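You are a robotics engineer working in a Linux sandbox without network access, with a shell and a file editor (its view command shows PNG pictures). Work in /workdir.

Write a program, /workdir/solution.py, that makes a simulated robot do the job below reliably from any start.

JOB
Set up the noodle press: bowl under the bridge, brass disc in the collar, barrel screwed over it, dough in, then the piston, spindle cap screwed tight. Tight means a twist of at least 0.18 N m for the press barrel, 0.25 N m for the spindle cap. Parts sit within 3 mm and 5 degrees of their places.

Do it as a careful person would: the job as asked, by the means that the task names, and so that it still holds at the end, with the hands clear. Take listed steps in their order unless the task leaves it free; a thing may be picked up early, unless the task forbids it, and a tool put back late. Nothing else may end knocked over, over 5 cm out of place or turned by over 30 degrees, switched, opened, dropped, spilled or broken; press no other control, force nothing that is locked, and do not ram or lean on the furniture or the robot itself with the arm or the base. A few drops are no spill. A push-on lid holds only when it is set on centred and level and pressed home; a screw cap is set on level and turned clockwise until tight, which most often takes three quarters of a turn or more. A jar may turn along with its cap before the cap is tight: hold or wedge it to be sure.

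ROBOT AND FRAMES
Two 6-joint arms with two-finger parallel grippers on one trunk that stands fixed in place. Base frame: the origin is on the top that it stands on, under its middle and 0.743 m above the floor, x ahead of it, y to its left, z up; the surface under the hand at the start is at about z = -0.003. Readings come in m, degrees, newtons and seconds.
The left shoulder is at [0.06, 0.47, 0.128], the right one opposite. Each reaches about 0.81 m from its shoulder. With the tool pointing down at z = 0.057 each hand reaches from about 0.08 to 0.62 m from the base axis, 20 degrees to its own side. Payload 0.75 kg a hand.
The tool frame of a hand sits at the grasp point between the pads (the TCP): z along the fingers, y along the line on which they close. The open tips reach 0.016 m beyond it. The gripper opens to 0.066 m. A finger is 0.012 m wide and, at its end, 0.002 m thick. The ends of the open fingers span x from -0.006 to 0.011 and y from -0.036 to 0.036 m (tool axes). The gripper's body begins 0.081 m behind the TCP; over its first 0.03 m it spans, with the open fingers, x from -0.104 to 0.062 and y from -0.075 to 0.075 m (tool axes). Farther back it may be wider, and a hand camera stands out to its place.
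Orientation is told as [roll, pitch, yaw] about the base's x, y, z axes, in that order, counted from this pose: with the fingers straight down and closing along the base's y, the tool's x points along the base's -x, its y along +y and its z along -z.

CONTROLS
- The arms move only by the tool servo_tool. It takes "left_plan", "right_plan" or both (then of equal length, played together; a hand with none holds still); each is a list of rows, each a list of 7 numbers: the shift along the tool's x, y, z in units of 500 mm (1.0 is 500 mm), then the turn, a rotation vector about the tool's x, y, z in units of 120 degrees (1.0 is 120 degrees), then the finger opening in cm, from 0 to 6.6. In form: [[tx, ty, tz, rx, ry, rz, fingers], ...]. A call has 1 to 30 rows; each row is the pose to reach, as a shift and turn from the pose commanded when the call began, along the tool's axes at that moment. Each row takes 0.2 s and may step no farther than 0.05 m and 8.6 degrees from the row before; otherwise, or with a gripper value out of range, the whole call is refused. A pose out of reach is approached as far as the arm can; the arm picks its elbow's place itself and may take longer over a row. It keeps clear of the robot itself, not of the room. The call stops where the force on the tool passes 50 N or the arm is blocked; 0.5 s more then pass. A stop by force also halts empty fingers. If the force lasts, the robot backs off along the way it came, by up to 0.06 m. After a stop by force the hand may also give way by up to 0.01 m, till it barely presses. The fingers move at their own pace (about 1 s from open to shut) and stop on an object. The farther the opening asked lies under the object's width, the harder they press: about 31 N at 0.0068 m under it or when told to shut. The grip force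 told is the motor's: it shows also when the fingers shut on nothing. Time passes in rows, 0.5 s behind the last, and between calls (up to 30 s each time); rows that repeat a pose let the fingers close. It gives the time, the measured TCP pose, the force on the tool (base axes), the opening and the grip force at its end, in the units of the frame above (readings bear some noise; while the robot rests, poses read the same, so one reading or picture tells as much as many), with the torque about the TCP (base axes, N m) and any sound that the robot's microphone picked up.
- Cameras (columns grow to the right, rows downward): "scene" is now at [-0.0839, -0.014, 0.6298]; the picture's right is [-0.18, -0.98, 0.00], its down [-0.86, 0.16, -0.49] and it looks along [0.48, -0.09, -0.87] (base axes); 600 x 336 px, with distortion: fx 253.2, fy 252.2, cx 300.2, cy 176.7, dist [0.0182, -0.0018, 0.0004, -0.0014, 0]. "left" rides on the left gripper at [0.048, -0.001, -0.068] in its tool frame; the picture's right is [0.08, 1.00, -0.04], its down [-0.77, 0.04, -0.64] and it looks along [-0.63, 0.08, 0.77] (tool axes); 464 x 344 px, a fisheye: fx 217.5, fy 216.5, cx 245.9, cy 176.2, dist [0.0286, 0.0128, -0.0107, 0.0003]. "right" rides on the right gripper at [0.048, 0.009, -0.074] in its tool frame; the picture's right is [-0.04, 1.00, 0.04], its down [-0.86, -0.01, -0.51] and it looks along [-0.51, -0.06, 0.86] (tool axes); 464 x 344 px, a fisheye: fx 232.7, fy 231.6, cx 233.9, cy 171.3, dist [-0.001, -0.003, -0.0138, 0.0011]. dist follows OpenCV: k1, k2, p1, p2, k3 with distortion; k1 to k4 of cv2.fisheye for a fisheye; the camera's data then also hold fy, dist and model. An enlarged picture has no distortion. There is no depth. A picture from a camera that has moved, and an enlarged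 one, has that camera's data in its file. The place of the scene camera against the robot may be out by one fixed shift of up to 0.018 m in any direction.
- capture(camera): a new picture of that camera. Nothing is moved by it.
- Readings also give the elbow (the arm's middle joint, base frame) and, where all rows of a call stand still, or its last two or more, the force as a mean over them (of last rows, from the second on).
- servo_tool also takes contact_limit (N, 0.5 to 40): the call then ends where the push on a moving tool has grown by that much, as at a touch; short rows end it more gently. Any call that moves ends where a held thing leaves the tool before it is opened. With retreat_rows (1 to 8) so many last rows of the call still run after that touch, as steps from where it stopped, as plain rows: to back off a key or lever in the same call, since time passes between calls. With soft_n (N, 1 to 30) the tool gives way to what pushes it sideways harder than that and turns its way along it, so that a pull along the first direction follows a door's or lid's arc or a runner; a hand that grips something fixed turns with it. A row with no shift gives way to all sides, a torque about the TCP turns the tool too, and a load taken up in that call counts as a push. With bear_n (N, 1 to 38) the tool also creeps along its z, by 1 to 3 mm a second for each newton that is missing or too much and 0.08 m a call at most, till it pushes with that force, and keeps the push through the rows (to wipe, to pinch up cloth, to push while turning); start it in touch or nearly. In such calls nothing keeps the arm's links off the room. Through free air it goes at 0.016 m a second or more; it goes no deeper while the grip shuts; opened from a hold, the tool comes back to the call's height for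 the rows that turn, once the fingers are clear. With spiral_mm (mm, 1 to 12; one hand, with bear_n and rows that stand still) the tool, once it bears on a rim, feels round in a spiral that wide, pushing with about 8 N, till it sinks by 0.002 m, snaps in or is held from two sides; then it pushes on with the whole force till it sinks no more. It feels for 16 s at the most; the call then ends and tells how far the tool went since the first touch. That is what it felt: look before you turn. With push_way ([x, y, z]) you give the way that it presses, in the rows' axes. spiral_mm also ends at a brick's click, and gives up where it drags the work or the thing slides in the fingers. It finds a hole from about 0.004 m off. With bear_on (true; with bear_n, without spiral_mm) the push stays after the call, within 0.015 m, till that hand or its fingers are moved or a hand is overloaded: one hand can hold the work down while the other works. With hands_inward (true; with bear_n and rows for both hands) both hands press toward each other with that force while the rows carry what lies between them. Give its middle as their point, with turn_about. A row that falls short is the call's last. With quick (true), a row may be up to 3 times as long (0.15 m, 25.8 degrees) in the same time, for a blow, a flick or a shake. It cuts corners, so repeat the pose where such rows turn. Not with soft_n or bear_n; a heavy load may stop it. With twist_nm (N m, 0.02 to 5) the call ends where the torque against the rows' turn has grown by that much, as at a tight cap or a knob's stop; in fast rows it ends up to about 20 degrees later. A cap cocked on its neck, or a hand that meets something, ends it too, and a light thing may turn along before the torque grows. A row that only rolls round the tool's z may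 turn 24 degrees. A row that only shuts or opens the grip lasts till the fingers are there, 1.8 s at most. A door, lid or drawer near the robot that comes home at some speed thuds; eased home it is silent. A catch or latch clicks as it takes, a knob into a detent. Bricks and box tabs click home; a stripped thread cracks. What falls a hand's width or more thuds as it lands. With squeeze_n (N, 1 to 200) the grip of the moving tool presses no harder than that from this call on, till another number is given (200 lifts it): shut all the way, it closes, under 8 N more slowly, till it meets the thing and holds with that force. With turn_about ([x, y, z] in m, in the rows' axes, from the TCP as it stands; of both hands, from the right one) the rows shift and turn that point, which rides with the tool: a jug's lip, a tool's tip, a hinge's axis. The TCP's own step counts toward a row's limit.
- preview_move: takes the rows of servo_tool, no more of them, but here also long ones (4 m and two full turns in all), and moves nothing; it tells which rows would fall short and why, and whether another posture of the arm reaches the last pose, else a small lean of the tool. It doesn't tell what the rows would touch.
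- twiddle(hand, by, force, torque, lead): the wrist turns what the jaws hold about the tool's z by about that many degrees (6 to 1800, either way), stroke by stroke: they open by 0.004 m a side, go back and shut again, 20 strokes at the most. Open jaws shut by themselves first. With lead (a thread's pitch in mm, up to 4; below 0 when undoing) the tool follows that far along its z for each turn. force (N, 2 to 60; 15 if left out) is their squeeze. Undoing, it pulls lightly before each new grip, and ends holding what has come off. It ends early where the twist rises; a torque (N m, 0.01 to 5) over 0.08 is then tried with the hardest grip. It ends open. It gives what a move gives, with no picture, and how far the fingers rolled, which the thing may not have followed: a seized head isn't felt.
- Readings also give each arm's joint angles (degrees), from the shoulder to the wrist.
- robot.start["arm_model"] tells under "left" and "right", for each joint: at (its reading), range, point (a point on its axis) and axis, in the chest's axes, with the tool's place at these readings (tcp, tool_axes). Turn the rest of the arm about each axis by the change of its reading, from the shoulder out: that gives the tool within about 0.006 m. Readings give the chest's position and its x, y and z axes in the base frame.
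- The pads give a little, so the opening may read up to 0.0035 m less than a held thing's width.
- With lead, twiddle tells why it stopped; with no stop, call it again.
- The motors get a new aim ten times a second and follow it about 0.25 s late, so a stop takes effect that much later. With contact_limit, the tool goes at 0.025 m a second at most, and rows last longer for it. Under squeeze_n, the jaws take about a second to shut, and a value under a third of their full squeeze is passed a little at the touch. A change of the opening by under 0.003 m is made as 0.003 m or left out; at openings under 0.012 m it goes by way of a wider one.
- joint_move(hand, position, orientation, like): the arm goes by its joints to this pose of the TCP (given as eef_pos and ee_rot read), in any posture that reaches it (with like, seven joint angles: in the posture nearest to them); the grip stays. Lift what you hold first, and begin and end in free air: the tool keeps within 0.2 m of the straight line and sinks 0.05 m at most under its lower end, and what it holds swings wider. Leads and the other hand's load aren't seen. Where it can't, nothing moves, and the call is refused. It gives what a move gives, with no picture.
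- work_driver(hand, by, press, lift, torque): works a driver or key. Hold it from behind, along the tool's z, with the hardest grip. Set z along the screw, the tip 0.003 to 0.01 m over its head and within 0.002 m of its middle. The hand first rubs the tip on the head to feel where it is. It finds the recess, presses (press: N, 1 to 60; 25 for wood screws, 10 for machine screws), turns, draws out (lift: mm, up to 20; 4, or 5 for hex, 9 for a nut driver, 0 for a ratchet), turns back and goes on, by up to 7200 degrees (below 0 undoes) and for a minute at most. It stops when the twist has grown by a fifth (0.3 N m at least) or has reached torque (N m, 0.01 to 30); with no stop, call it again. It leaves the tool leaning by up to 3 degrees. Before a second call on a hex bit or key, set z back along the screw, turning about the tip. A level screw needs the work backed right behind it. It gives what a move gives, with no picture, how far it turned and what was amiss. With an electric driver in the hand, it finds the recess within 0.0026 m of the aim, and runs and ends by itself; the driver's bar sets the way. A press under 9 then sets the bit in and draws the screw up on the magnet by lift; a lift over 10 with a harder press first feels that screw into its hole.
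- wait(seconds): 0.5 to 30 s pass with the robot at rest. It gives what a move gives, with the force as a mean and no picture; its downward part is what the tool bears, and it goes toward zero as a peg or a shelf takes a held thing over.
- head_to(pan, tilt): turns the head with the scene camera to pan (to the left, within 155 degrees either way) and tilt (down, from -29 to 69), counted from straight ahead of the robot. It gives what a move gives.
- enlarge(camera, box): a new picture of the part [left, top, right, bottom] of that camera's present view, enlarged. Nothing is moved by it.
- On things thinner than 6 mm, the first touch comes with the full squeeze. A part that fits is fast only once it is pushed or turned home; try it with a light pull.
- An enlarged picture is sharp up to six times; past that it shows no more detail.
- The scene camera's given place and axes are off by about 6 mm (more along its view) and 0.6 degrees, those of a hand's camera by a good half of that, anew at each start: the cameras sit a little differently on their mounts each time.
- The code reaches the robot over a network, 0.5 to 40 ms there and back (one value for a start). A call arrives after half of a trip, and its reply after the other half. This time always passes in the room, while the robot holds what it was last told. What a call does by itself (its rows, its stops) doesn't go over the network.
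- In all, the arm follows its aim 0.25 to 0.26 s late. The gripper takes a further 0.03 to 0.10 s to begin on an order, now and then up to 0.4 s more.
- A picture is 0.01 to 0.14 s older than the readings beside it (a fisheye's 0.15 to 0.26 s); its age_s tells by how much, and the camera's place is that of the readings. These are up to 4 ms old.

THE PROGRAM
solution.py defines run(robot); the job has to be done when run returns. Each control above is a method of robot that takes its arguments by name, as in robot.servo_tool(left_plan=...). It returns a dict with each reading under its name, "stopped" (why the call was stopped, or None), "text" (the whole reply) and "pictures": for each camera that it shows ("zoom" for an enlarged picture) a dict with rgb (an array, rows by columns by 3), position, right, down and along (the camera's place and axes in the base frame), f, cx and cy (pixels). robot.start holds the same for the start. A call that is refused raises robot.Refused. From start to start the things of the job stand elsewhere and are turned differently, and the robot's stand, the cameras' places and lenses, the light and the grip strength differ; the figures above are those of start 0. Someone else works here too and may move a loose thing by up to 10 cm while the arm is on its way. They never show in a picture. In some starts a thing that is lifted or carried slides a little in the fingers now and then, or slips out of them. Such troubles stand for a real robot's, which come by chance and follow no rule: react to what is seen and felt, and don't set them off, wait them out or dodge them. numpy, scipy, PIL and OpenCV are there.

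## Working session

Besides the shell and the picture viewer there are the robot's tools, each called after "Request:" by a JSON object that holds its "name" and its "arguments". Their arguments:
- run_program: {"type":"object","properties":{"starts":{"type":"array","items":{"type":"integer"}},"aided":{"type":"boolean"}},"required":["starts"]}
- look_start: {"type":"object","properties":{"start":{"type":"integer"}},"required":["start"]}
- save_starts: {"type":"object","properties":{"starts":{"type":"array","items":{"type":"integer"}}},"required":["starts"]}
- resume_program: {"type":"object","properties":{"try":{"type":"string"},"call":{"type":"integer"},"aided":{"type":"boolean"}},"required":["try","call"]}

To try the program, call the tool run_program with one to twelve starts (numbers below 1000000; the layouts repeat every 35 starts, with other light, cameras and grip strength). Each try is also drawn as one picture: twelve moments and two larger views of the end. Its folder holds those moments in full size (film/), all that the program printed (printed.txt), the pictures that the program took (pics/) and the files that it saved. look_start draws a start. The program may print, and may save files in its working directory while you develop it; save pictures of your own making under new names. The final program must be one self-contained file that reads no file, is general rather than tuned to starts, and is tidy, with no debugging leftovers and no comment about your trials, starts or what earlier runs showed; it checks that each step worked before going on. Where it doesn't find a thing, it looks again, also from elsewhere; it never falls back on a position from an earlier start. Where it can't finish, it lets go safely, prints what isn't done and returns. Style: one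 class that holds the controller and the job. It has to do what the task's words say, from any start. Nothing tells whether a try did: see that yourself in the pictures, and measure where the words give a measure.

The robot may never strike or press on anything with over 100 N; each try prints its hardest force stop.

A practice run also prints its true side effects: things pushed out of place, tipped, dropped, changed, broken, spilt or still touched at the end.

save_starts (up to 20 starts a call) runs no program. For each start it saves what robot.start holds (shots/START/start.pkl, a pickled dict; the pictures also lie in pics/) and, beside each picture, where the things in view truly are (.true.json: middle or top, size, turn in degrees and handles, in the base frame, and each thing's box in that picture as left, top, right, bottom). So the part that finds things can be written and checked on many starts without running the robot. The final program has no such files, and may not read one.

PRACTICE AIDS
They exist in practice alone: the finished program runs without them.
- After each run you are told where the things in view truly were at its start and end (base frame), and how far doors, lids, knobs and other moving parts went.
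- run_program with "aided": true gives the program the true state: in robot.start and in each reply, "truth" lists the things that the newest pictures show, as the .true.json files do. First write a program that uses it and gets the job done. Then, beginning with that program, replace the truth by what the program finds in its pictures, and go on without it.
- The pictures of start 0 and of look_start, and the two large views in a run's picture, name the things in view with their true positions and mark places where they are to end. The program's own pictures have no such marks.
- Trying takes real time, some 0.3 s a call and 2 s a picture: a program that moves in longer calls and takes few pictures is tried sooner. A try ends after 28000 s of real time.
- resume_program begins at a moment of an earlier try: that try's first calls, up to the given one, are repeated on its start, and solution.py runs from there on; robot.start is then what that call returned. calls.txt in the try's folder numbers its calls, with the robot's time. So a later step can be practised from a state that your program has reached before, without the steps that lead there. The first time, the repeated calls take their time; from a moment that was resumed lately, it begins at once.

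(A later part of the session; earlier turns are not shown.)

```bash
cd /workdir && grep -E "^=|look.* bowl|truth" runs/049_start228/log.txt | sed -E 's/ odd [0-9]+ \[[^]]*\]//; s/\.0([],])/\1/g' | cut -c1-130
```

```text
== 680 t965.2 real0 cpu1 top3.1 size0.980 checkpoint last check
= 685 slant [0. -0.5 -0.] [('stand', 0), ('bridge', 0), ('cap', 0)]
 693 look left bowl sc 0.64 sh 0.95 err [7.9 -4.5 0.2] tilt 0.7/0
= 694 seated bowl True [0.7 -0.6 0.9] 0.6
 695 look right bowl sc 0.67 sh 0.94 err [7.5 -4.6 -0.6] tilt 0.5/0
= 695 seated bowl True [1.1 0.1 0.4] 0.4
 truth [('stand', [313, -7, 47], 137, 0), ('bowl', [313, -6, 37], -72, 0), ('bridge', [313, -8, 78], 137, 0), ('cap', [313, -8, 20
== 698 t1011.7 real44 cpu8 top2.6 size0.981 displace 9
 700 look right bowl sc 0.63 sh 0.52 err [7.1 -4.7 -0.5] tilt 0.3/0
 703 look right bowl sc 0.66 sh 0.30 err [7.1 -4.8 -0.6] tilt 0.0/0
 truth [('stand', [313, -7, 47], 137, 0), ('bowl', [305, -11, 41], -77, 11)]
== 714 t1042.1 real78 cpu11 top2.6 size0.981 checkpoint last check
= 719 slant [-0.1 -0.5 -0.] [('stand', 0), ('bridge', 0), ('cap', 0)]
 727 look left bowl BAD 0.35 sh 0.92 err [16.4 -0.5 -5.] tilt 0.3/11
 729 look right bowl sc 0.72 sh 0.92 err [8.9 -4. -0.6] tilt 10.5/11
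= 729 seated bowl False [4.9 11.4 4.9] 10.4
== 732 t1090.4 real123 cpu19 top2.3 size0.982 checkpoint bowl
 734 look scene bowl sc 0.70 sh 0.53 err [7.7 -4.5 -0.8] tilt 10.2/11
= route bowl cost 3.3 ('right', 48) None
 738 look right bowl sc 0.57 sh 0.51 err [7.9 -4.3 -0.8] tilt 10.7/11
 741 look right bowl sc 0.68 sh 0.30 err [8.2 -4.2 -0.8] tilt 10.6/11
 746 look right bowl sc 0.86 sh 0.13 err [8.2 -4.3 -0.9] tilt 7.6/6
 747 look right bowl sc 0.88 sh 0.12 err [8.2 -4.5 -0.9] tilt 7.0/6
 749 look right bowl sc 0.83 sh 0.17 err [7.8 -3.6 -0.4] tilt 1.2/1
 751 look right bowl sc 0.82 sh 0.15 err [7.6 -4.5 -0.8] tilt 0.3/2
 754 look left bowl sc 0.72 sh 0.92 err [7.9 -4.8 -1.4] tilt 2.0/2
 756 look left bowl sc 0.72 sh 0.92 err [7.7 -4.9 -1.1] tilt 0.6/0
= 756 seated bowl False [-0.9 1.6 4.5] 0.2
 758 look left bowl sc 0.79 sh 0.87 err [8.2 -4.5 -0.9] tilt 0.1/1
= 758 seated bowl True [-1.2 -0.6 0.7] 0.5
 762 look left bowl sc 0.67 sh 0.95 err [9.7 -4. -0.8] tilt 0.5/0
= 763 seated bowl True [-1.2 -1.1 0.8] 0.2
 764 look right bowl sc 0.76 sh 0.26 err [8.8 -4.7 -1.2] tilt 0.4/0
= 764 seated bowl True [-0.9 0.1 0.5] 0.2
 truth [('stand', [313, -7, 47], 137, 0), ('bowl', [314, -7, 37], -79, 0), ('bridge', [313, -8, 78], 137, 0), ('cap', [313, -8, 20
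== 767 t1144.7 real202 cpu27 top2.2 size0.982 displace -20
 770 look left bowl sc 0.59 sh 0.47 err [8.4 -4.9 -1.] tilt 0.2/0
 773 look left bowl sc 0.68 sh 0.28 err [8.1 -4.9 -0.8] tilt 0.2/0
 truth [('stand', [315, 0, 47], 133, 0), ('bowl', [313, 1, 37], -72, 0)]
== 785 t1184.4 real253 cpu29 top2.2 size0.982 checkpoint last check
= 790 slant [-0.1 -0.4 -0.] [('stand', 0), ('bridge', 0), ('cap', 0)]
 797 look left bowl sc 0.65 sh 0.95 err [9.8 -3.7 -0.4] tilt 0.5/0
= 798 seated bowl True [2.2 0.5 0.9] 0.4
 799 look right bowl sc 0.66 sh 0.95 err [9.4 -4.2 -1.] tilt 0.2/0
= 799 seated bowl True [2.4 1.2 0.6] 0.1
 truth [('stand', [315, 0, 47], 133, 0), ('bowl', [313, 1, 37], -72, 0), ('bridge', [316, 0, 78], 132, 0), ('cap', [316, 0, 207], 
== 802 t1228.4 real296 cpu37 top1.9 size0.982 displace 50
 805 look left bowl sc 0.63 sh 0.53 err [9.2 -4.2 -1.] tilt 0.2/0
 808 look left bowl sc 0.73 sh 0.25 err [9.1 -4.7 -1.] tilt 0.6/0
 truth [('stand', [314, -3, 47], 133, 0), ('bowl', [274, -37, 38], -72, 9)]
== 822 t1271.9 real344 cpu39 top1.9 size0.982 checkpoint last check
= 827 slant [-0. -0.5 -0.] [('stand', 0), ('bridge', 0), ('cap', 0)]
 837 look left bowl BAD 0.26 sh 0.94 err [49.7 29.8 -2.5] tilt 0.3/9
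 839 look right bowl BAD 0.13 sh 0.32 err [49.7 29.8 -2.5] tilt 0.3/9
== 841 t1320.6 real392 cpu49 top1.8 size0.983 checkpoint bowl
 852 look left bowl BAD 0.24 sh 0.92 err [49.8 29.5 -2.7] tilt 0.3/9
 854 look right bowl BAD 0.08 sh 0.62 err [49.8 29.5 -2.7] tilt 0.3/9
 863 look scene bowl sc 0.57 sh 0.81 err [7. -3.9 1.1] tilt 8.9/9
= 863 seek scene [('bowl', [283, -39, 18], 9)]
= route bowl cost 3.7 ('left', 48) None
 866 look left bowl sc 0.54 sh 0.74 err [8.2 -4.2 -1.] tilt 9.2/9
 869 look left bowl sc 0.62 sh 0.46 err [8.6 -4.4 -1.1] tilt 9.5/9
 875 look left bowl sc 0.68 sh 0.30 err [9. -4.1 -0.7] tilt 12.1/12
 876 look left bowl sc 0.62 sh 0.30 err [8.8 -3.9 -0.8] tilt 11.9/12
 878 look left bowl sc 0.71 sh 0.30 err [8. -3.1 -1.2] tilt 0.3/0
 880 look left bowl sc 0.73 sh 0.27 err [7.8 -3.9 -1.3] tilt 0.8/1
 883 look right bowl sc 0.72 sh 0.65 err [9. -5.4 -1.] tilt 1.0/1
 885 look right bowl sc 0.70 sh 0.61 err [9.4 -5.4 -1.7] tilt 1.6/2
= 885 seated bowl False [2.9 19.6 7.4] 1.0
 887 look right bowl sc 0.65 sh 0.66 err [9.3 -5.9 -1.4] tilt 1.5/2
= 887 seated bowl False [0.8 21.2 5.6] 0.9
 889 look right bowl sc 0.64 sh 0.67 err [9.1 -5. -0.8] tilt 0.8/1
= 889 seated bowl False [0.8 21.3 5.3] 0.7
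 891 look right bowl sc 0.64 sh 0.66 err [9.3 -5.3 -0.7] tilt 1.2/2
= 891 seated bowl False [0.3 21.5 5.3] 0.8
 893 look right bowl sc 0.71 sh 0.60 err [9.4 -6.1 -1.4] tilt 1.0/2
= 893 seated bowl False [2.9 19.6 7.6] 0.3
 895 look right bowl sc 0.64 sh 0.66 err [9. -5.8 -1.3] tilt 2.0/3
= 895 seated bowl False [0.7 22.1 5.7] 1.2
 897 look right bowl sc 0.63 sh 0.66 err [8.9 -5.2 -1.4] tilt 1.3/2
= 897 seated bowl False [1.2 21.5 5.7] 0.8
 899 look right bowl sc 0.65 sh 0.66 err [8.8 -5.9 -1.5] tilt 1.6/2
= 899 seated bowl False [1.4 21.7 5.6] 1.0
 901 look right bowl sc 0.72 sh 0.59 err [9.5 -5.9 -1.1] tilt 1.5/2
= 901 seated bowl False [2. 19.3 8.] 0.8
 903 look right bowl sc 0.64 sh 0.65 err [8.6 -5.9 -1.3] tilt 1.8/3
= 903 seated bowl False [0.9 21.4 5.8] 1.3
 905 look right bowl sc 0.64 sh 0.65 err [9.4 -5.6 -0.5] tilt 1.1/2
= 905 seated bowl False [1.2 21. 5.7] 0.9
 907 look right bowl sc 0.64 sh 0.65 err [8.5 -5.6 -0.4] tilt 1.1/2
= 907 seated bowl False [1.1 21. 5.8] 0.9
 909 look right bowl sc 0.71 sh 0.59 err [8.8 -5.5 -0.4] tilt 1.1/2
= 909 seated bowl False [1.9 19. 7.8] 0.6
 911 look right bowl sc 0.66 sh 0.65 err [9.2 -5.3 -0.4] tilt 1.3/2
= 911 seated bowl False [-0. 21.3 5.8] 1.0
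 913 look right bowl sc 0.65 sh 0.65 err [9.2 -5.3 -0.6] tilt 0.9/1
= 913 seated bowl False [0.7 20.6 5.6] 0.6
 915 look right bowl sc 0.65 sh 0.65 err [9.2 -5.4 -0.6] tilt 0.8/1
= 915 seated bowl False [0.6 20.7 5.6] 0.8
 917 look right bowl sc 0.70 sh 0.59 err [8.7 -6. -0.4] tilt 0.6/1
= 917 seated bowl False [3.6 19.1 7.9] 0.3
 919 look right bowl sc 0.65 sh 0.64 err [8.4 -5.8 -0.3] tilt 1.4/2
= 919 seated bowl False [0.7 20.7 6.] 1.2
 921 look right bowl sc 0.64 sh 0.65 err [9.2 -5.7 -0.7] tilt 0.7/1
= 921 seated bowl False [0.9 20.4 5.5] 0.9
 923 look right bowl sc 0.64 sh 0.65 err [8.4 -5.8 -0.5] tilt 1.0/2
= 923 seated bowl False [0.5 20.7 5.7] 0.8
 925 look right bowl sc 0.69 sh 0.60 err [8.5 -5.6 -0.4] tilt 1.2/2
= 925 seated bowl False [2.3 19.6 7.9] 0.5
 927 look right bowl sc 0.65 sh 0.64 err [8.5 -5.4 -1.1] tilt 1.8/2
= 927 seated bowl False [0.8 20.9 6.1] 1.3
 929 look right bowl sc 0.65 sh 0.64 err [9.3 -5.1 -0.5] tilt 1.0/2
= 929 seated bowl False [1.3 20.7 5.7] 0.8
 931 look right bowl sc 0.65 sh 0.65 err [8.3 -5.7 -0.7] tilt 0.9/1
= 931 seated bowl False [0.8 21. 5.6] 0.8
== 931 t1494.7 SETBACK the bowl does not go in insert expect
== 937 t1517.0 real749 cpu76 top2.0 size0.982 checkpoint bowl
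 945 look left bowl sc 0.54 sh 1.00 err [12.8 -1.8 4.2] tilt 0.5/0
= 946 seated bowl False [1.9 15.9 10.5] 0.3
 947 look right bowl sc 0.81 sh 1.00 err [10.4 -3.6 -1.2] tilt 0.1/0
= 947 seated bowl False [2.1 19. 5.1] 0.2
= route bowl cost 4.8 ('right', 48) None
 952 look right bowl sc 0.59 sh 0.64 err [10.2 -3.7 -1.2] tilt 0.2/0
 955 look right bowl sc 0.58 sh 0.39 err [9.4 -4.1 -1.6] tilt 0.2/0
== 959 t1567.4 SETBACK the bowl is not in the hand pick expect
== 964 t1581.0 real812 cpu85 top2.0 size0.982 checkpoint bowl
 972 look left bowl sc 0.65 sh 0.94 err [9.7 -4.2 -0.9] tilt 0.5/0
= 973 seated bowl True [-0.6 -1.1 0.8] 0.4
 974 look right bowl sc 0.69 sh 0.94 err [9.2 -4.7 -1.3] tilt 0.4/0
= 974 seated bowl True [-0.5 -0.1 0.3] 0.4
== 977 t1611.5 real839 cpu89 top2.0 size0.982 checkpoint bowl
 truth [('stand', [316, -1, 47], 132, 0), ('bowl', [317, -1, 37], -68, 0), ('bridge', [317, -1, 78], 132, 0), ('cap', [317, -1, 20
== 980 t1611.5 real841 cpu90 top2.0 size0.982 displace 125
 982 look left bowl sc 0.68 sh 0.65 err [9. -4.7 -1.4] tilt 0.4/0
 985 look left bowl sc 0.65 sh 0.66 err [9.3 -4.7 -1.3] tilt 0.3/0
== 988 t1627.2 real857 cpu92 top1.9 size0.982 end []
```

```bash
cd /workdir && ls src dev && wc -l src/* && cat dev/mk.py
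```

```text
dev:
base.py
bo.py
br.py
bw.py
bw2.py
cal.py
cal2.py
crop.py
ct.py
e1.py
e2.py
e20.py
e21.py
e22.py
e3.py
e4.py
ed.py
final_a.py
final_b.py
fing.pkl
fing.py
fit0.py
full.py
geo1.py
geo2.py
geo3.py
geo4.py
kin0.py
kin1.py
lg.sh
mk.py
mont.py
mot0.py
mv.py
mv2.py
ov.py
pdiff.py
plan0.py
plot.py
probe214.py
probe_end.py
pur.py
pur2.py
pur3.py
rep.py
res1.pkl
res2.pkl
res3.pkl
sag.py
selfc.py
shapes0.py
shapes1.py
sm.sh
src_b
src_c
sv0.py
sv1.py
sv2.py
sv3.py
tail.py
tint.py
tint2.py
tint3.py
tint4.py
tints.pkl
tt.py
turns.py
x_piv.py
x_rev.py
x_tip.py
x_tuck.py
yaw.py

src:
a_geom.py
b_solids.py
c_parts.py
d_vision.py
e_arm.py
f_belief.py
g_look.py
h_move.py
i_job.py
j_screw.py
   81 src/a_geom.py
  116 src/b_solids.py
   78 src/c_parts.py
  174 src/d_vision.py
   94 src/e_arm.py
  150 src/f_belief.py
  235 src/g_look.py
  133 src/h_move.py
  322 src/i_job.py
  220 src/j_screw.py
 1603 total
# mk.py [exp.py [checkpoint.pkl]] : builds solution.py
import sys,glob,base64,zlib
s=''.join(open(f).read() for f in sorted(glob.glob('/workdir/src/*.py')))
if len(sys.argv)>1: s+=open('/workdir/dev/tail.py').read()+open(sys.argv[1]).read()
if len(sys.argv)>2: s+='\nCK=%r\n'%base64.b64encode(zlib.compress(open(sys.argv[2],'rb').read())).decode()
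compile(s,'solution.py','exec'); open('/workdir/solution.py','w').write(s); print(s.count('\n'),'lines',len(s))
```

```bash
cd /workdir && grep -n "def \|^class " src/*.py
```

```text
src/a_geom.py:20:def unit(v):
src/a_geom.py:24:def turn(vector):
src/a_geom.py:29:def turn_vector(matrix):
src/a_geom.py:33:def angle(a, b):
src/a_geom.py:37:def swing(a, b):
src/a_geom.py:42:def pose(rotation=np.eye(3), place=(0, 0, 0)):
src/a_geom.py:48:def shift(*place):
src/a_geom.py:52:def spin(vector):
src/a_geom.py:56:def scaled(frame, factor):
src/a_geom.py:60:def apply(frame, points):
src/a_geom.py:64:def nudged(frame, step):
src/a_geom.py:69:def offset(frame, reference):
src/a_geom.py:74:def tool_pose(reply, hand):
src/a_geom.py:79:def camera_pose(data):
src/b_solids.py:5:def lathe(profile, rings, sides=(), frame=np.eye(4)):
src/b_solids.py:13:def hull(corners):
src/b_solids.py:25:def grid(*values):
src/b_solids.py:29:def rounded_box(half_length, half_width, height, radius):
src/b_solids.py:36:def circle(radius, height, count):
src/b_solids.py:43:def segment(a, b, spacing):
src/b_solids.py:49:def outline(shape, eye, spacing):
src/b_solids.py:72:def hidden(shape, points, eye, margin=-0.35):
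src/b_solids.py:99:def passes_near(cloud, points, eye):
src/b_solids.py:105:def skin(shape, spacing=3.5):
src/c_parts.py:5:def puck(radius, height, bevel, frame=np.eye(4)):
src/c_parts.py:10:def pinches(height, depth, leans, radius=0, slope=0):
src/c_parts.py:16:def part(shape, tint, tilts=(0,), step=15, reversible=False, **facts):
src/d_vision.py:8:def picture(rgb, focal, centre):
src/d_vision.py:14:def project(view, points):
src/d_vision.py:18:def raw_pixels(lens, points):
src/d_vision.py:25:def trace(view, shape, place, spacing=2.5):
src/d_vision.py:38:def edges_across(view, edges, reach):
src/d_vision.py:53:def coarse(image):
src/d_vision.py:57:def direction_maps(view):
src/d_vision.py:67:def slide(view, maps, shape, places, reach):
src/d_vision.py:83:def refine(view, shape, place, guess, stiffness, random):
src/d_vision.py:110:def locate(view, shape, guess, spread, random):
src/d_vision.py:126:def tinted(view, tint):
src/d_vision.py:132:def purity(view, tint, points):
src/d_vision.py:140:def blot(view, points):
src/d_vision.py:148:def search(view, facts, free, least, random):
src/e_arm.py:26:def chain(side, joints):
src/e_arm.py:36:def solve(side, tool):
src/e_arm.py:49:def leeway(joints):
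src/e_arm.py:54:def burden(hand, tool, weight):
src/e_arm.py:60:def finger_balls():
src/e_arm.py:74:def arm_balls(side, base, joints, opening):
src/e_arm.py:83:def fingertips(opening):
src/e_arm.py:89:def behind_balls(balls, points, eye, margin):
src/f_belief.py:13:class NoodlePress:
src/f_belief.py:16:    def __init__(self, robot):
src/f_belief.py:40:    def expect(condition, otherwise):
src/f_belief.py:46:    def add(self, name, doubts, local=np.eye(4), parent=None):
src/f_belief.py:57:    def size(self):
src/f_belief.py:60:    def top(self):
src/f_belief.py:64:    def joints(self, hand):
src/f_belief.py:68:    def frame(self, name, within=None):
src/f_belief.py:77:    def posture(self, hand, tool):
src/f_belief.py:80:    def balls(self, hand, joints, opening):
src/f_belief.py:83:    def slopes(self, quantity):
src/f_belief.py:95:    def fuse(self, slopes, surprise, information):
src/f_belief.py:103:    def attach(self, name, parent, move=np.eye(4)):
src/f_belief.py:110:    def loosen(self, name, shifts, turns):
src/f_belief.py:118:    def read(self, reply):
src/f_belief.py:132:    def parts(self, but=()):
src/f_belief.py:136:    def points(self, name, within=None):
src/f_belief.py:139:    def shape(self, name):
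src/f_belief.py:148:    def floor(self, points, margin=0):
src/g_look.py:4:    def snap(self, camera, points, margin=0):
src/g_look.py:21:    def cover(self, eye, name, postures=None):
src/g_look.py:27:        def covered(points):
src/g_look.py:37:    def sighting(self, camera, name):
src/g_look.py:41:    def measure(self, camera, view, name, astray):
src/g_look.py:72:    def look(self, camera, *names, margin=0, astray=4):
src/g_look.py:77:    def check_bracket(self, hand):
src/g_look.py:89:    def vantages(self, hand, centre):
src/g_look.py:99:    def calibrate(self, hand):
src/g_look.py:114:    def watch(self, hand, centre, *names, dip=25):
src/g_look.py:116:        def effort(choice):
src/g_look.py:136:    def plan_view(self, camera):
src/g_look.py:151:    def find_board(self, view):
src/g_look.py:160:    def ground(self, name):
src/g_look.py:178:    def examine(self, camera, name, place):
src/g_look.py:188:    def seek(self, camera, names):
src/g_look.py:211:    def survey(self):
src/g_look.py:213:        def missing():
src/h_move.py:4:    def room(self, hand, but=(), partner=True):
src/h_move.py:12:    def clearance(self, hand, room, joints, opening=66, load=None):
src/h_move.py:23:    def send(self, hand, commands, **options):
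src/h_move.py:39:    def lead(self, hand, path):
src/h_move.py:49:    def move(self, hand, path, touching=False):
src/h_move.py:60:    def steps(self, hand, postures):
src/h_move.py:69:    def travel(self, hand, goal):
src/h_move.py:76:        def gap(joints):
src/h_move.py:79:        def wanted(joints, margin):
src/h_move.py:94:    def reach(self, hand, tool, stride=20, touching=False):
src/h_move.py:102:    def raised(self, hand, tool, least, most):
src/h_move.py:110:    def settle(self, hand, tool, spot, onward, tolerance):
src/h_move.py:126:    def grip(self, hand, opening, **options):
src/h_move.py:130:    def park(self, hand):
src/i_job.py:4:    def seat(self, name, above=0):
src/i_job.py:7:    def alike(self, name, place):
src/i_job.py:11:    def seated(self, name, above, aside, tilt=4):
src/i_job.py:16:    def roofed(self, name, within=90):
src/i_job.py:20:    def aims(self, hand, place):
src/i_job.py:26:    def span(self, name, spare):
src/i_job.py:30:    def strain(self, hand, room, tool, opening, rise, grace=0):
src/i_job.py:46:    def holds(self, name, place, rise=40, present=False):
src/i_job.py:61:    def leg(takes, puts):
src/i_job.py:67:    def free_spots(self, name):
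src/i_job.py:79:    def route(self, name):
src/i_job.py:94:    def holding(self, hand):
src/i_job.py:98:    def sight(self, hand, name, margin):
src/i_job.py:105:    def forget(self, name):
src/i_job.py:112:    def approach(self, hand, tool, distance, tolerance):
src/i_job.py:118:    def grasp(self, hand, name, grip):
src/i_job.py:134:    def unhand(self, hand, name):
src/i_job.py:139:    def pick(self, name, hold):
src/i_job.py:151:    def lift(self, hand):
src/i_job.py:153:        def gap(tool):
src/i_job.py:167:    def carry(self, hand, place, rise):
src/i_job.py:169:        def effort(tool):
src/i_job.py:180:    def lower(self, hand, place, clear, tolerance):
src/i_job.py:186:    def release(self, hand):
src/i_job.py:197:    def set_down(self, hand, spot):
src/i_job.py:202:    def enter(self, hand):
src/i_job.py:225:    def bring_beside(self, hand):
src/i_job.py:237:    def slide_under(self, hand):
src/i_job.py:248:    def tuck(self, hand):
src/i_job.py:257:    def insert(self, hand):
src/i_job.py:273:    def jostle(self, name):
src/i_job.py:280:    def confirm(self, name, beside, above):
src/i_job.py:282:        def sits():
src/i_job.py:304:    def recheck(self, name):
src/i_job.py:316:    def review(self):
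src/j_screw.py:4:    def strokes(self, hand, name):
src/j_screw.py:27:    def plan_screwing(self, name):
src/j_screw.py:43:    def pivot(self, name):
src/j_screw.py:47:    def wind(self, hand, path, twist):
src/j_screw.py:65:    def stroke(self, hand, name, grips):
src/j_screw.py:69:        def first():
src/j_screw.py:94:    def screw(self, name):
src/j_screw.py:113:    def slant(self):
src/j_screw.py:118:    def straighten(self):
src/j_screw.py:141:    def advance(self):
src/j_screw.py:169:    def put_back(self, hand):
src/j_screw.py:180:    def unload(self, hand):
src/j_screw.py:191:    def make_room(self):
src/j_screw.py:193:        def gap(hand):
src/j_screw.py:205:    def run(self):
src/j_screw.py:219:def run(robot):
```

```bash
cd /workdir && cat src/i_job.py
```

```text
    # ------------------------------------------------------------ planning grips

    def seat(self, name, above=0):
        return self.frame(PARTS[name].base) @ shift(0, 0, (PARTS[name].seat + above) * self.size())

    def alike(self, name, place):
        """The poses of a part that are as good as this one."""
        return [place @ scaled(symmetry, self.size()) for symmetry in PARTS[name].symmetries]

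    def seated(self, name, above, aside, tilt=4):
        """Whether a part is believed to be no farther than that from its seat."""
        return any(-4 < place[2, 3] < above and norm(place[:2, 3]) < aside and angle(place[:3, 2], Z) < tilt
                   for place in self.alike(name, inverse(self.seat(name)) @ self.frame(name)))

    def roofed(self, name, within=90):
        """Whether the part is the bowl, within that distance of its seat, and the bridge is on already."""
        return name == 'bowl' and 'bridge' not in self.todo and norm(self.frame(name, 'stand')[:2, 3]) < within

    def aims(self, hand, place):
        """The tool poses that put the held part at a place, the one with the least turn first."""
        name, here = self.arms[hand].load, self.frame(hand)
        return sorted((goal @ self.frame(hand, name) for goal in self.alike(name, place)),
                      key=lambda tool: norm(offset(tool, here)[3:]))

    def span(self, name, spare):
        """The opening that leaves this much to spare on either side of a part."""
        return min(66, PARTS[name].width * self.size() + 2 * spare)

    def strain(self, hand, room, tool, opening, rise, grace=0):
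        """How awkward it is to work at a tool pose, to rise from it and to back off; infinite if that can't be done."""
        postures = [self.posture(hand, tool)]
        if leeway(postures[0]) < -2 * grace:
            return np.inf
        postures += [self.posture(hand, tool @ shift(0, 0, -back)) for back in (15, 35, APPROACH)]
        postures.append(self.posture(hand, shift(0, 0, rise) @ tool))
        free = min(map(leeway, postures))
        if free < -2 * grace or np.ptp(postures, axis=0).max() > 45 + 3 * grace:
            return np.inf
        gap = min(self.clearance(hand, room, joints, opening) for joints in postures[:-1])
        if gap < -3 - grace:
            return np.inf
        stretch = norm((tool - SHOULDERS[hand])[:2, 3]) / 680
        return 3 * np.exp(-gap / 2) + np.exp(-free / 8) + np.square(postures[0][[3, 5]] / 180).sum() + stretch ** 8

    def holds(self, name, place, rise=40, present=False):
        """For each hand and lean, the easiest way to hold a part at a place."""
        best, size = {}, self.size()
        for hand in SIDES:
            room = self.room(hand, but=[] if present else [name], partner=False)
            for (lean, grip), symmetry in itertools.product(PARTS[name].grips.items(), PARTS[name].symmetries):
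                grip = scaled(symmetry @ grip, size)
                cost = self.strain(hand, room, place @ grip, self.span(name, 7 if present else 4), rise)
                cost += 10 * burden(hand, place @ grip, PARTS[name].weight) ** 50
                cost += sum(0.3 + 0.5 * (tried[2] == lean) for tried in self.tried if tried[:2] == (name, hand))
                if cost < best.get((hand, lean), Record(cost=np.inf)).cost:
                    best[hand, lean] = Record(hand=hand, lean=lean, grip=grip, cost=cost)
        return best

    @staticmethod
    def leg(takes, puts):
        """The cheapest hold that serves at both ends of a carry, with its cost."""
        rated = [(take.cost + puts[key].cost + (take.lean / 40) ** 2, take)
                 for key, take in takes.items() if key in puts]
        return min(rated, key=lambda item: item[0], default=(np.inf, None))

    def free_spots(self, name):
        """A few places well apart on the board where a part can stand clear of the others, the roomiest first."""
        radius = norm(PARTS[name].skin[:, :2], axis=1).max() * self.size()
        spots = grid(range(160, 480, 15), range(-300, 301, 15), [self.top()])
        spots = spots[self.floor(spots, -min(radius, 40) - 10) == self.top()]
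        gaps = self.room('left', but=[name]).tree.query(spots + 20 * Z)[0] - radius
        order, chosen = np.argsort(np.abs(spots[:, 1]) / 10 - gaps.clip(max=70)), []
        for spot in spots[order[gaps[order] > 12]]:
            if len(chosen) < 7 and all(norm(spot - other) > 70 for other in chosen):
                chosen.append(spot)
        return [shift(spot) for spot in chosen]

    def route(self, name):
        """How to take up a part, and where to stand it for a new grip if it can't go straight to its seat."""
        facts = PARTS[name]
        takes = self.holds(name, self.frame(name), present=True)
        puts = self.holds(name, self.seat(name, facts.drop), facts.entry - facts.drop + 30)
        routes = [(*self.leg(takes, puts), None)]
        if takes and routes[0][0] > 5.5 and not self.roofed(name):
            for spot in self.free_spots(name):
                stops = self.holds(name, spot)
                cost, hold = self.leg(takes, stops)
                routes.append((cost + self.leg(stops, puts)[0] + 2, hold, spot))
        return min(routes, key=lambda route: route[0])

    # ------------------------------------------------------------ handling

    def holding(self, hand):
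        arm = self.arms[hand]
        return 0.45 * self.span(arm.load, 0) < arm.width < self.span(arm.load, 2)

    def sight(self, hand, name, margin):
        """Makes sure with a hand's camera that a part is still where the hand is going."""
        self.loosen('stand' if self.nodes[name].parent else name, 0.7, 0.8)
        if not self.look(hand, name, margin=margin):
            self.forget(name)
            raise RuntimeError(f'the {name} is not where it was')

    def forget(self, name):
        """Has a loose part sought anew, and a part of the press within wider bounds."""
        self.loosen(name, 2, 2)
        if not self.nodes[name].parent:
            self.nodes[name].known = False
            self.missed.append(name)

    def approach(self, hand, tool, distance, tolerance):
        """Lines the open fingers up at a distance from a tool pose, and slides them forward into it."""
        self.settle(hand, tool @ shift(0, 0, -distance), 10 * Z, tool[:3, 2], tolerance)
        self.reach(hand, tool, stride=4)
        self.expect(offset(tool, self.frame(hand))[:3] @ tool[:3, 2] < 6, 'the hand has met something')

    def grasp(self, hand, name, grip):
        """Shuts a hand on a part, at a tool pose in the part's frame."""
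        arm, mark = self.arms[hand], 'bridge' if name == 'stand' else name
        self.travel(hand, self.posture(hand, self.frame(name) @ grip @ shift(0, 0, -APPROACH)))
        self.sight(hand, mark, 20)
        for other in self.parts(but=[name]):
            if not self.nodes[other].parent and cdist(self.points(other)[::9], self.points(name)[::9]).min() < 45:
                self.look(hand, other, margin=10, astray=0)
        arm.opening = self.span(name, 7)
        gap = self.clearance(hand, self.room(hand), self.posture(hand, self.frame(name) @ grip), arm.opening)
        self.expect(gap > -4, f'there is no room to take the {name} this way')
        self.reach(hand, self.frame(name) @ grip @ shift(0, 0, -32))
        self.sight(hand, mark, 5)
        self.approach(hand, self.frame(name) @ grip, 22, 1.3)
        self.grip(hand, 0, squeeze_n=PARTS[name].squeeze)

    def unhand(self, hand, name):
        """Takes a hand off a part that it has held in place."""
        self.grip(hand, self.span(name, 7))
        self.reach(hand, self.frame(hand) @ shift(0, 0, -APPROACH), stride=10)

    def pick(self, name, hold):
        hand, arm = hold.hand, self.arms[hold.hand]
        self.tried.append((name, hand, hold.lean))
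        self.grasp(hand, name, hold.grip)
        self.attach(name, hand)
        self.loosen(name, 1.5, 4)
        arm.load, arm.taken_at = name, self.frame(hand)
        self.expect(self.holding(hand), f'the {name} is not in the hand')
        if not self.roofed(name):
            self.lift(hand)
        self.look(hand, name, margin=10)

    def lift(self, hand):
        """Lifts the held part. From the far edge of the board it is drawn inward as it rises, if there is room."""
        def gap(tool):
            joints = self.posture(hand, tool)
            return self.clearance(hand, room, joints, arm.width, load) if leeway(joints) > 0 else -np.inf
        arm, room, edge = self.arms[hand], self.room(hand), max(self.board.sides, key=lambda side: side[0])
        load, low = self.points(arm.load, hand)[::9], shift(0, 0, 15) @ arm.taken_at
        inward, least = -X * np.clip(edge @ [*low[:2, 3], 1] + 60, 0, 60), np.clip(gap(low), 2, 12)
        for step in [turn(bearing * Z) @ inward for bearing in (0, 25, -25, 50, -50)] + [np.zeros(3)]:
            high = self.raised(hand, shift(step) @ arm.taken_at, 40, 55)
            if all(gap(nudged(low, share * offset(high, low))) > least for share in np.linspace(0.2, 1, 5)):
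                break
        if step.any():
            self.reach(hand, low, stride=10, touching=True)
        self.reach(hand, high, stride=10)

    def carry(self, hand, place, rise):
        """Brings the held part to rise above a place, turned as suits the arm. It comes in high, as the arm may sag."""
        def effort(tool):
            return (self.strain(hand, room, shift(0, 0, 4) @ tool, self.span(name, 4), rise - 4, grace=2)
                    + np.abs(self.posture(hand, shift(0, 0, rise) @ tool) - self.joints(hand)).max() / 200)
        name, room = self.arms[hand].load, self.room(hand, partner=False)
        easiest = min(self.aims(hand, place), key=effort)
        self.expect(effort(easiest) < np.inf, f'the {name} is held awkwardly')
        self.travel(hand, self.posture(hand, self.raised(hand, easiest, rise, rise + 30)))
        self.loosen(name, [1, 0.3, 1], [1, 3, 1])
        self.look(hand, name, margin=10)
        self.reach(hand, shift(0, 0, rise) @ self.aims(hand, place)[0], stride=10)

    def lower(self, hand, place, clear, tolerance):
        """Lines the held part up at clear above a place, and sets it down there."""
        tool, up = self.aims(hand, place)[0], place[:3, 2]
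        self.settle(hand, shift(clear * up) @ tool, apply(inverse(tool), place[:3, 3]), -up, tolerance)
        self.reach(hand, shift(-2 * up) @ tool, stride=2.5, touching=True)

    def release(self, hand):
        """Lets go and backs off. Fingers that can't open give way first, or they would lift what hems them in."""
        arm = self.arms[hand]
        name, arm.load = arm.load, None
        self.attach(name, None)
        self.loosen(name, 1.5, 2)
        self.grip(hand, max(self.span(name, 4), arm.width + 6), squeeze_n=200)
        if arm.width < arm.opening - 3:
            self.grip(hand, arm.width - 4, squeeze_n=PARTS[name].squeeze)
        self.reach(hand, self.frame(hand) @ shift(0, 0, -APPROACH + 10), stride=10)

    def set_down(self, hand, spot):
        self.carry(hand, spot, 30)
        self.lower(hand, spot, 12, 3)
        self.release(hand)

    def enter(self, hand):
        """Lowers the held part into its seat, and pushes on a little if it stops short; tells whether it is in.

        If not, it is lifted clear again, in stages, since a thread that has caught would take the press along.
        """
        name, other = self.arms[hand].load, OTHER[hand]
        facts = PARTS[name]
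        self.reach(hand, self.aims(hand, self.seat(name, facts.entry + 10))[0], stride=8)
        self.loosen(name, 0.3, 0.5)
        for camera in (hand, other):
            self.look(camera, facts.base, name)
        self.lower(hand, self.seat(name, facts.drop), facts.entry - facts.drop + 5, 0.7)
        touch = self.frame(hand)
        for rise in (0, -3, 6, 14):
            if rise:
                self.reach(hand, shift(0, 0, rise) @ touch, stride=3, touching=rise < 0)
            self.jostle(name)
            if name in self.look(other, facts.base, name) and self.seated(name, facts.drop + 2.5, facts.play, 6):
                if rise > 0:
                    self.reach(hand, touch, stride=3, touching=True)
                return True
        return False

    def bring_beside(self, hand):
        """Brings the held bowl to the side of the stand, turned so that it can pass under the bridge."""
        room, seat, load = self.room(hand, partner=False), self.seat('bowl', HEADROOM), self.points('bowl', hand)[::9]
        ways = [(np.inf, None)]
        for tool in self.aims(hand, seat):
            outside = shift(100 * np.sign(seat[:3, 1] @ (tool - seat)[:3, 3]) * seat[:3, 1]) @ tool
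            if self.clearance(hand, room, self.posture(hand, outside), 3, load) > 0:
                ways.append((sum(self.strain(hand, room, end, 11, 30, grace=2) for end in (tool, outside)), outside))
        cost, outside = min(ways, key=lambda way: way[0])
        self.expect(cost < np.inf, 'the bowl is held awkwardly')
        self.travel(hand, self.posture(hand, self.raised(hand, outside, 30, 60)))

    def slide_under(self, hand):
        """Takes the held bowl over its seat from the side, between the ring of the stand and the bridge."""
        if not self.roofed('bowl'):
            self.bring_beside(hand)
        aside = self.frame('bowl', 'stand')[:3, 3] * [1, 1, 0]
        for share in (1, 0.8, 0):
            self.loosen('bowl', 0.5, 2)
            self.look(hand, 'stand', 'bowl')
            place = self.seat('bowl', HEADROOM) @ shift(share * aside)
            self.reach(hand, self.aims(hand, place)[0], stride=4, touching=True)

    def tuck(self, hand):
        """Sets the held bowl down under the bridge and draws it to the middle; tells whether it is there."""
        for above in (HEADROOM, -2, 0, -1):
            self.reach(hand, self.aims(hand, self.seat('bowl', above))[0], stride=1.5, touching=True)
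            self.jostle('bowl')
            if 'bowl' in self.look(OTHER[hand], 'stand', 'bowl') and self.seated('bowl', 2, PARTS['bowl'].play, 6):
                return True
        return False

    def insert(self, hand):
        """Puts the held part in its seat, while the other hand's camera watches from the side."""
        name, other = self.arms[hand].load, OTHER[hand]
        facts, roofed = PARTS[name], self.roofed(name, np.inf)
        if roofed:
            self.slide_under(hand)
        else:
            self.carry(hand, self.seat(name, facts.drop), facts.entry - facts.drop + 30)
        self.expect(self.watch(other, self.seat(name, facts.entry)[:3, 3], facts.base, name),
                    f'the {name} is not seen over the press')
        attempt = self.tuck if roofed else self.enter
        self.expect(any(attempt(hand) for _ in range(6)), f'the {name} does not go in')
        self.release(hand)
        good = self.confirm(name, other, hand) or facts.twist and self.recheck(name)
        self.expect(good, f'the {name} does not sit right')

    def jostle(self, name):
        """Allows for the play that a touch takes up, in a part and in what is under it."""
        self.loosen(name, 0.4, 0.8)
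        self.loosen('stand', [0.3, 0.3, 0.05], [0.1, 0.1, 0.3])
        if 'bridge' not in self.todo:
            self.loosen('bridge', [0.3, 0.3, 0.1], 0.4)

    def confirm(self, name, beside, above):
        """Checks with the cameras of two hands that a part that was let go sits in its seat."""
        def sits():
            return seen and self.seated(name, 2.5 + bool(facts.twist) * facts.drop, facts.play + spare)
        facts, spare = PARTS[name], 0.4 if name in self.todo else 1.2
        self.jostle(name)
        self.look(beside, facts.base)
        sunken = facts.drop > 10
        seen = self.look(beside, name, astray=0 if sunken else 4)
        if sunken:
            stuck = self.frame(name)
            self.add(name, [1, 1, 1.5, 1.5, 1.5, 1], shift(0, 0, facts.seat * self.size()), facts.base)
            if self.watch(above, self.seat(name, facts.entry)[:3, 3], facts.base, name, dip=90):
                seen = True
            else:
                self.add(name, [2] * 6, stuck)
        else:
            self.look(above, facts.base, astray=0)
            seen = self.look(above, name, astray=None if sits() else 4) or seen
        good = sits()
        self.attach(name, facts.base if good else None)
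        self.nodes[name].known = seen
        return good

    def recheck(self, name):
        """Looks afresh whether a part is in its seat or lies on it."""
        facts = PARTS[name]
        self.make_room()
        above, beside = sorted(SIDES, key=lambda hand: norm(self.frame('stand', hand + ' base')[:3, 3]))
        self.add(name, [3, 3, 3, 5, 5, 45], self.seat(name, facts.drop))
        for hand, dip in ((above, 45 if facts.twist or self.roofed(name) else 90), (beside, 25)):
            self.watch(hand, self.seat(name, facts.entry)[:3, 3], facts.base, dip=dip)
        good = self.confirm(name, beside, above)
        self.make_room()
        return good

    def review(self):
        """Looks again at what lies loose and open in the press; what has left its seat is due again."""
        shut = 'barrel' in self.parts() and self.nodes['barrel'].parent
        for name in ['bowl'] if shut else ['disc', 'bowl']:
            if name not in self.todo and not self.recheck(name):
                self.todo.insert(0, name)
        self.shaken = False
```

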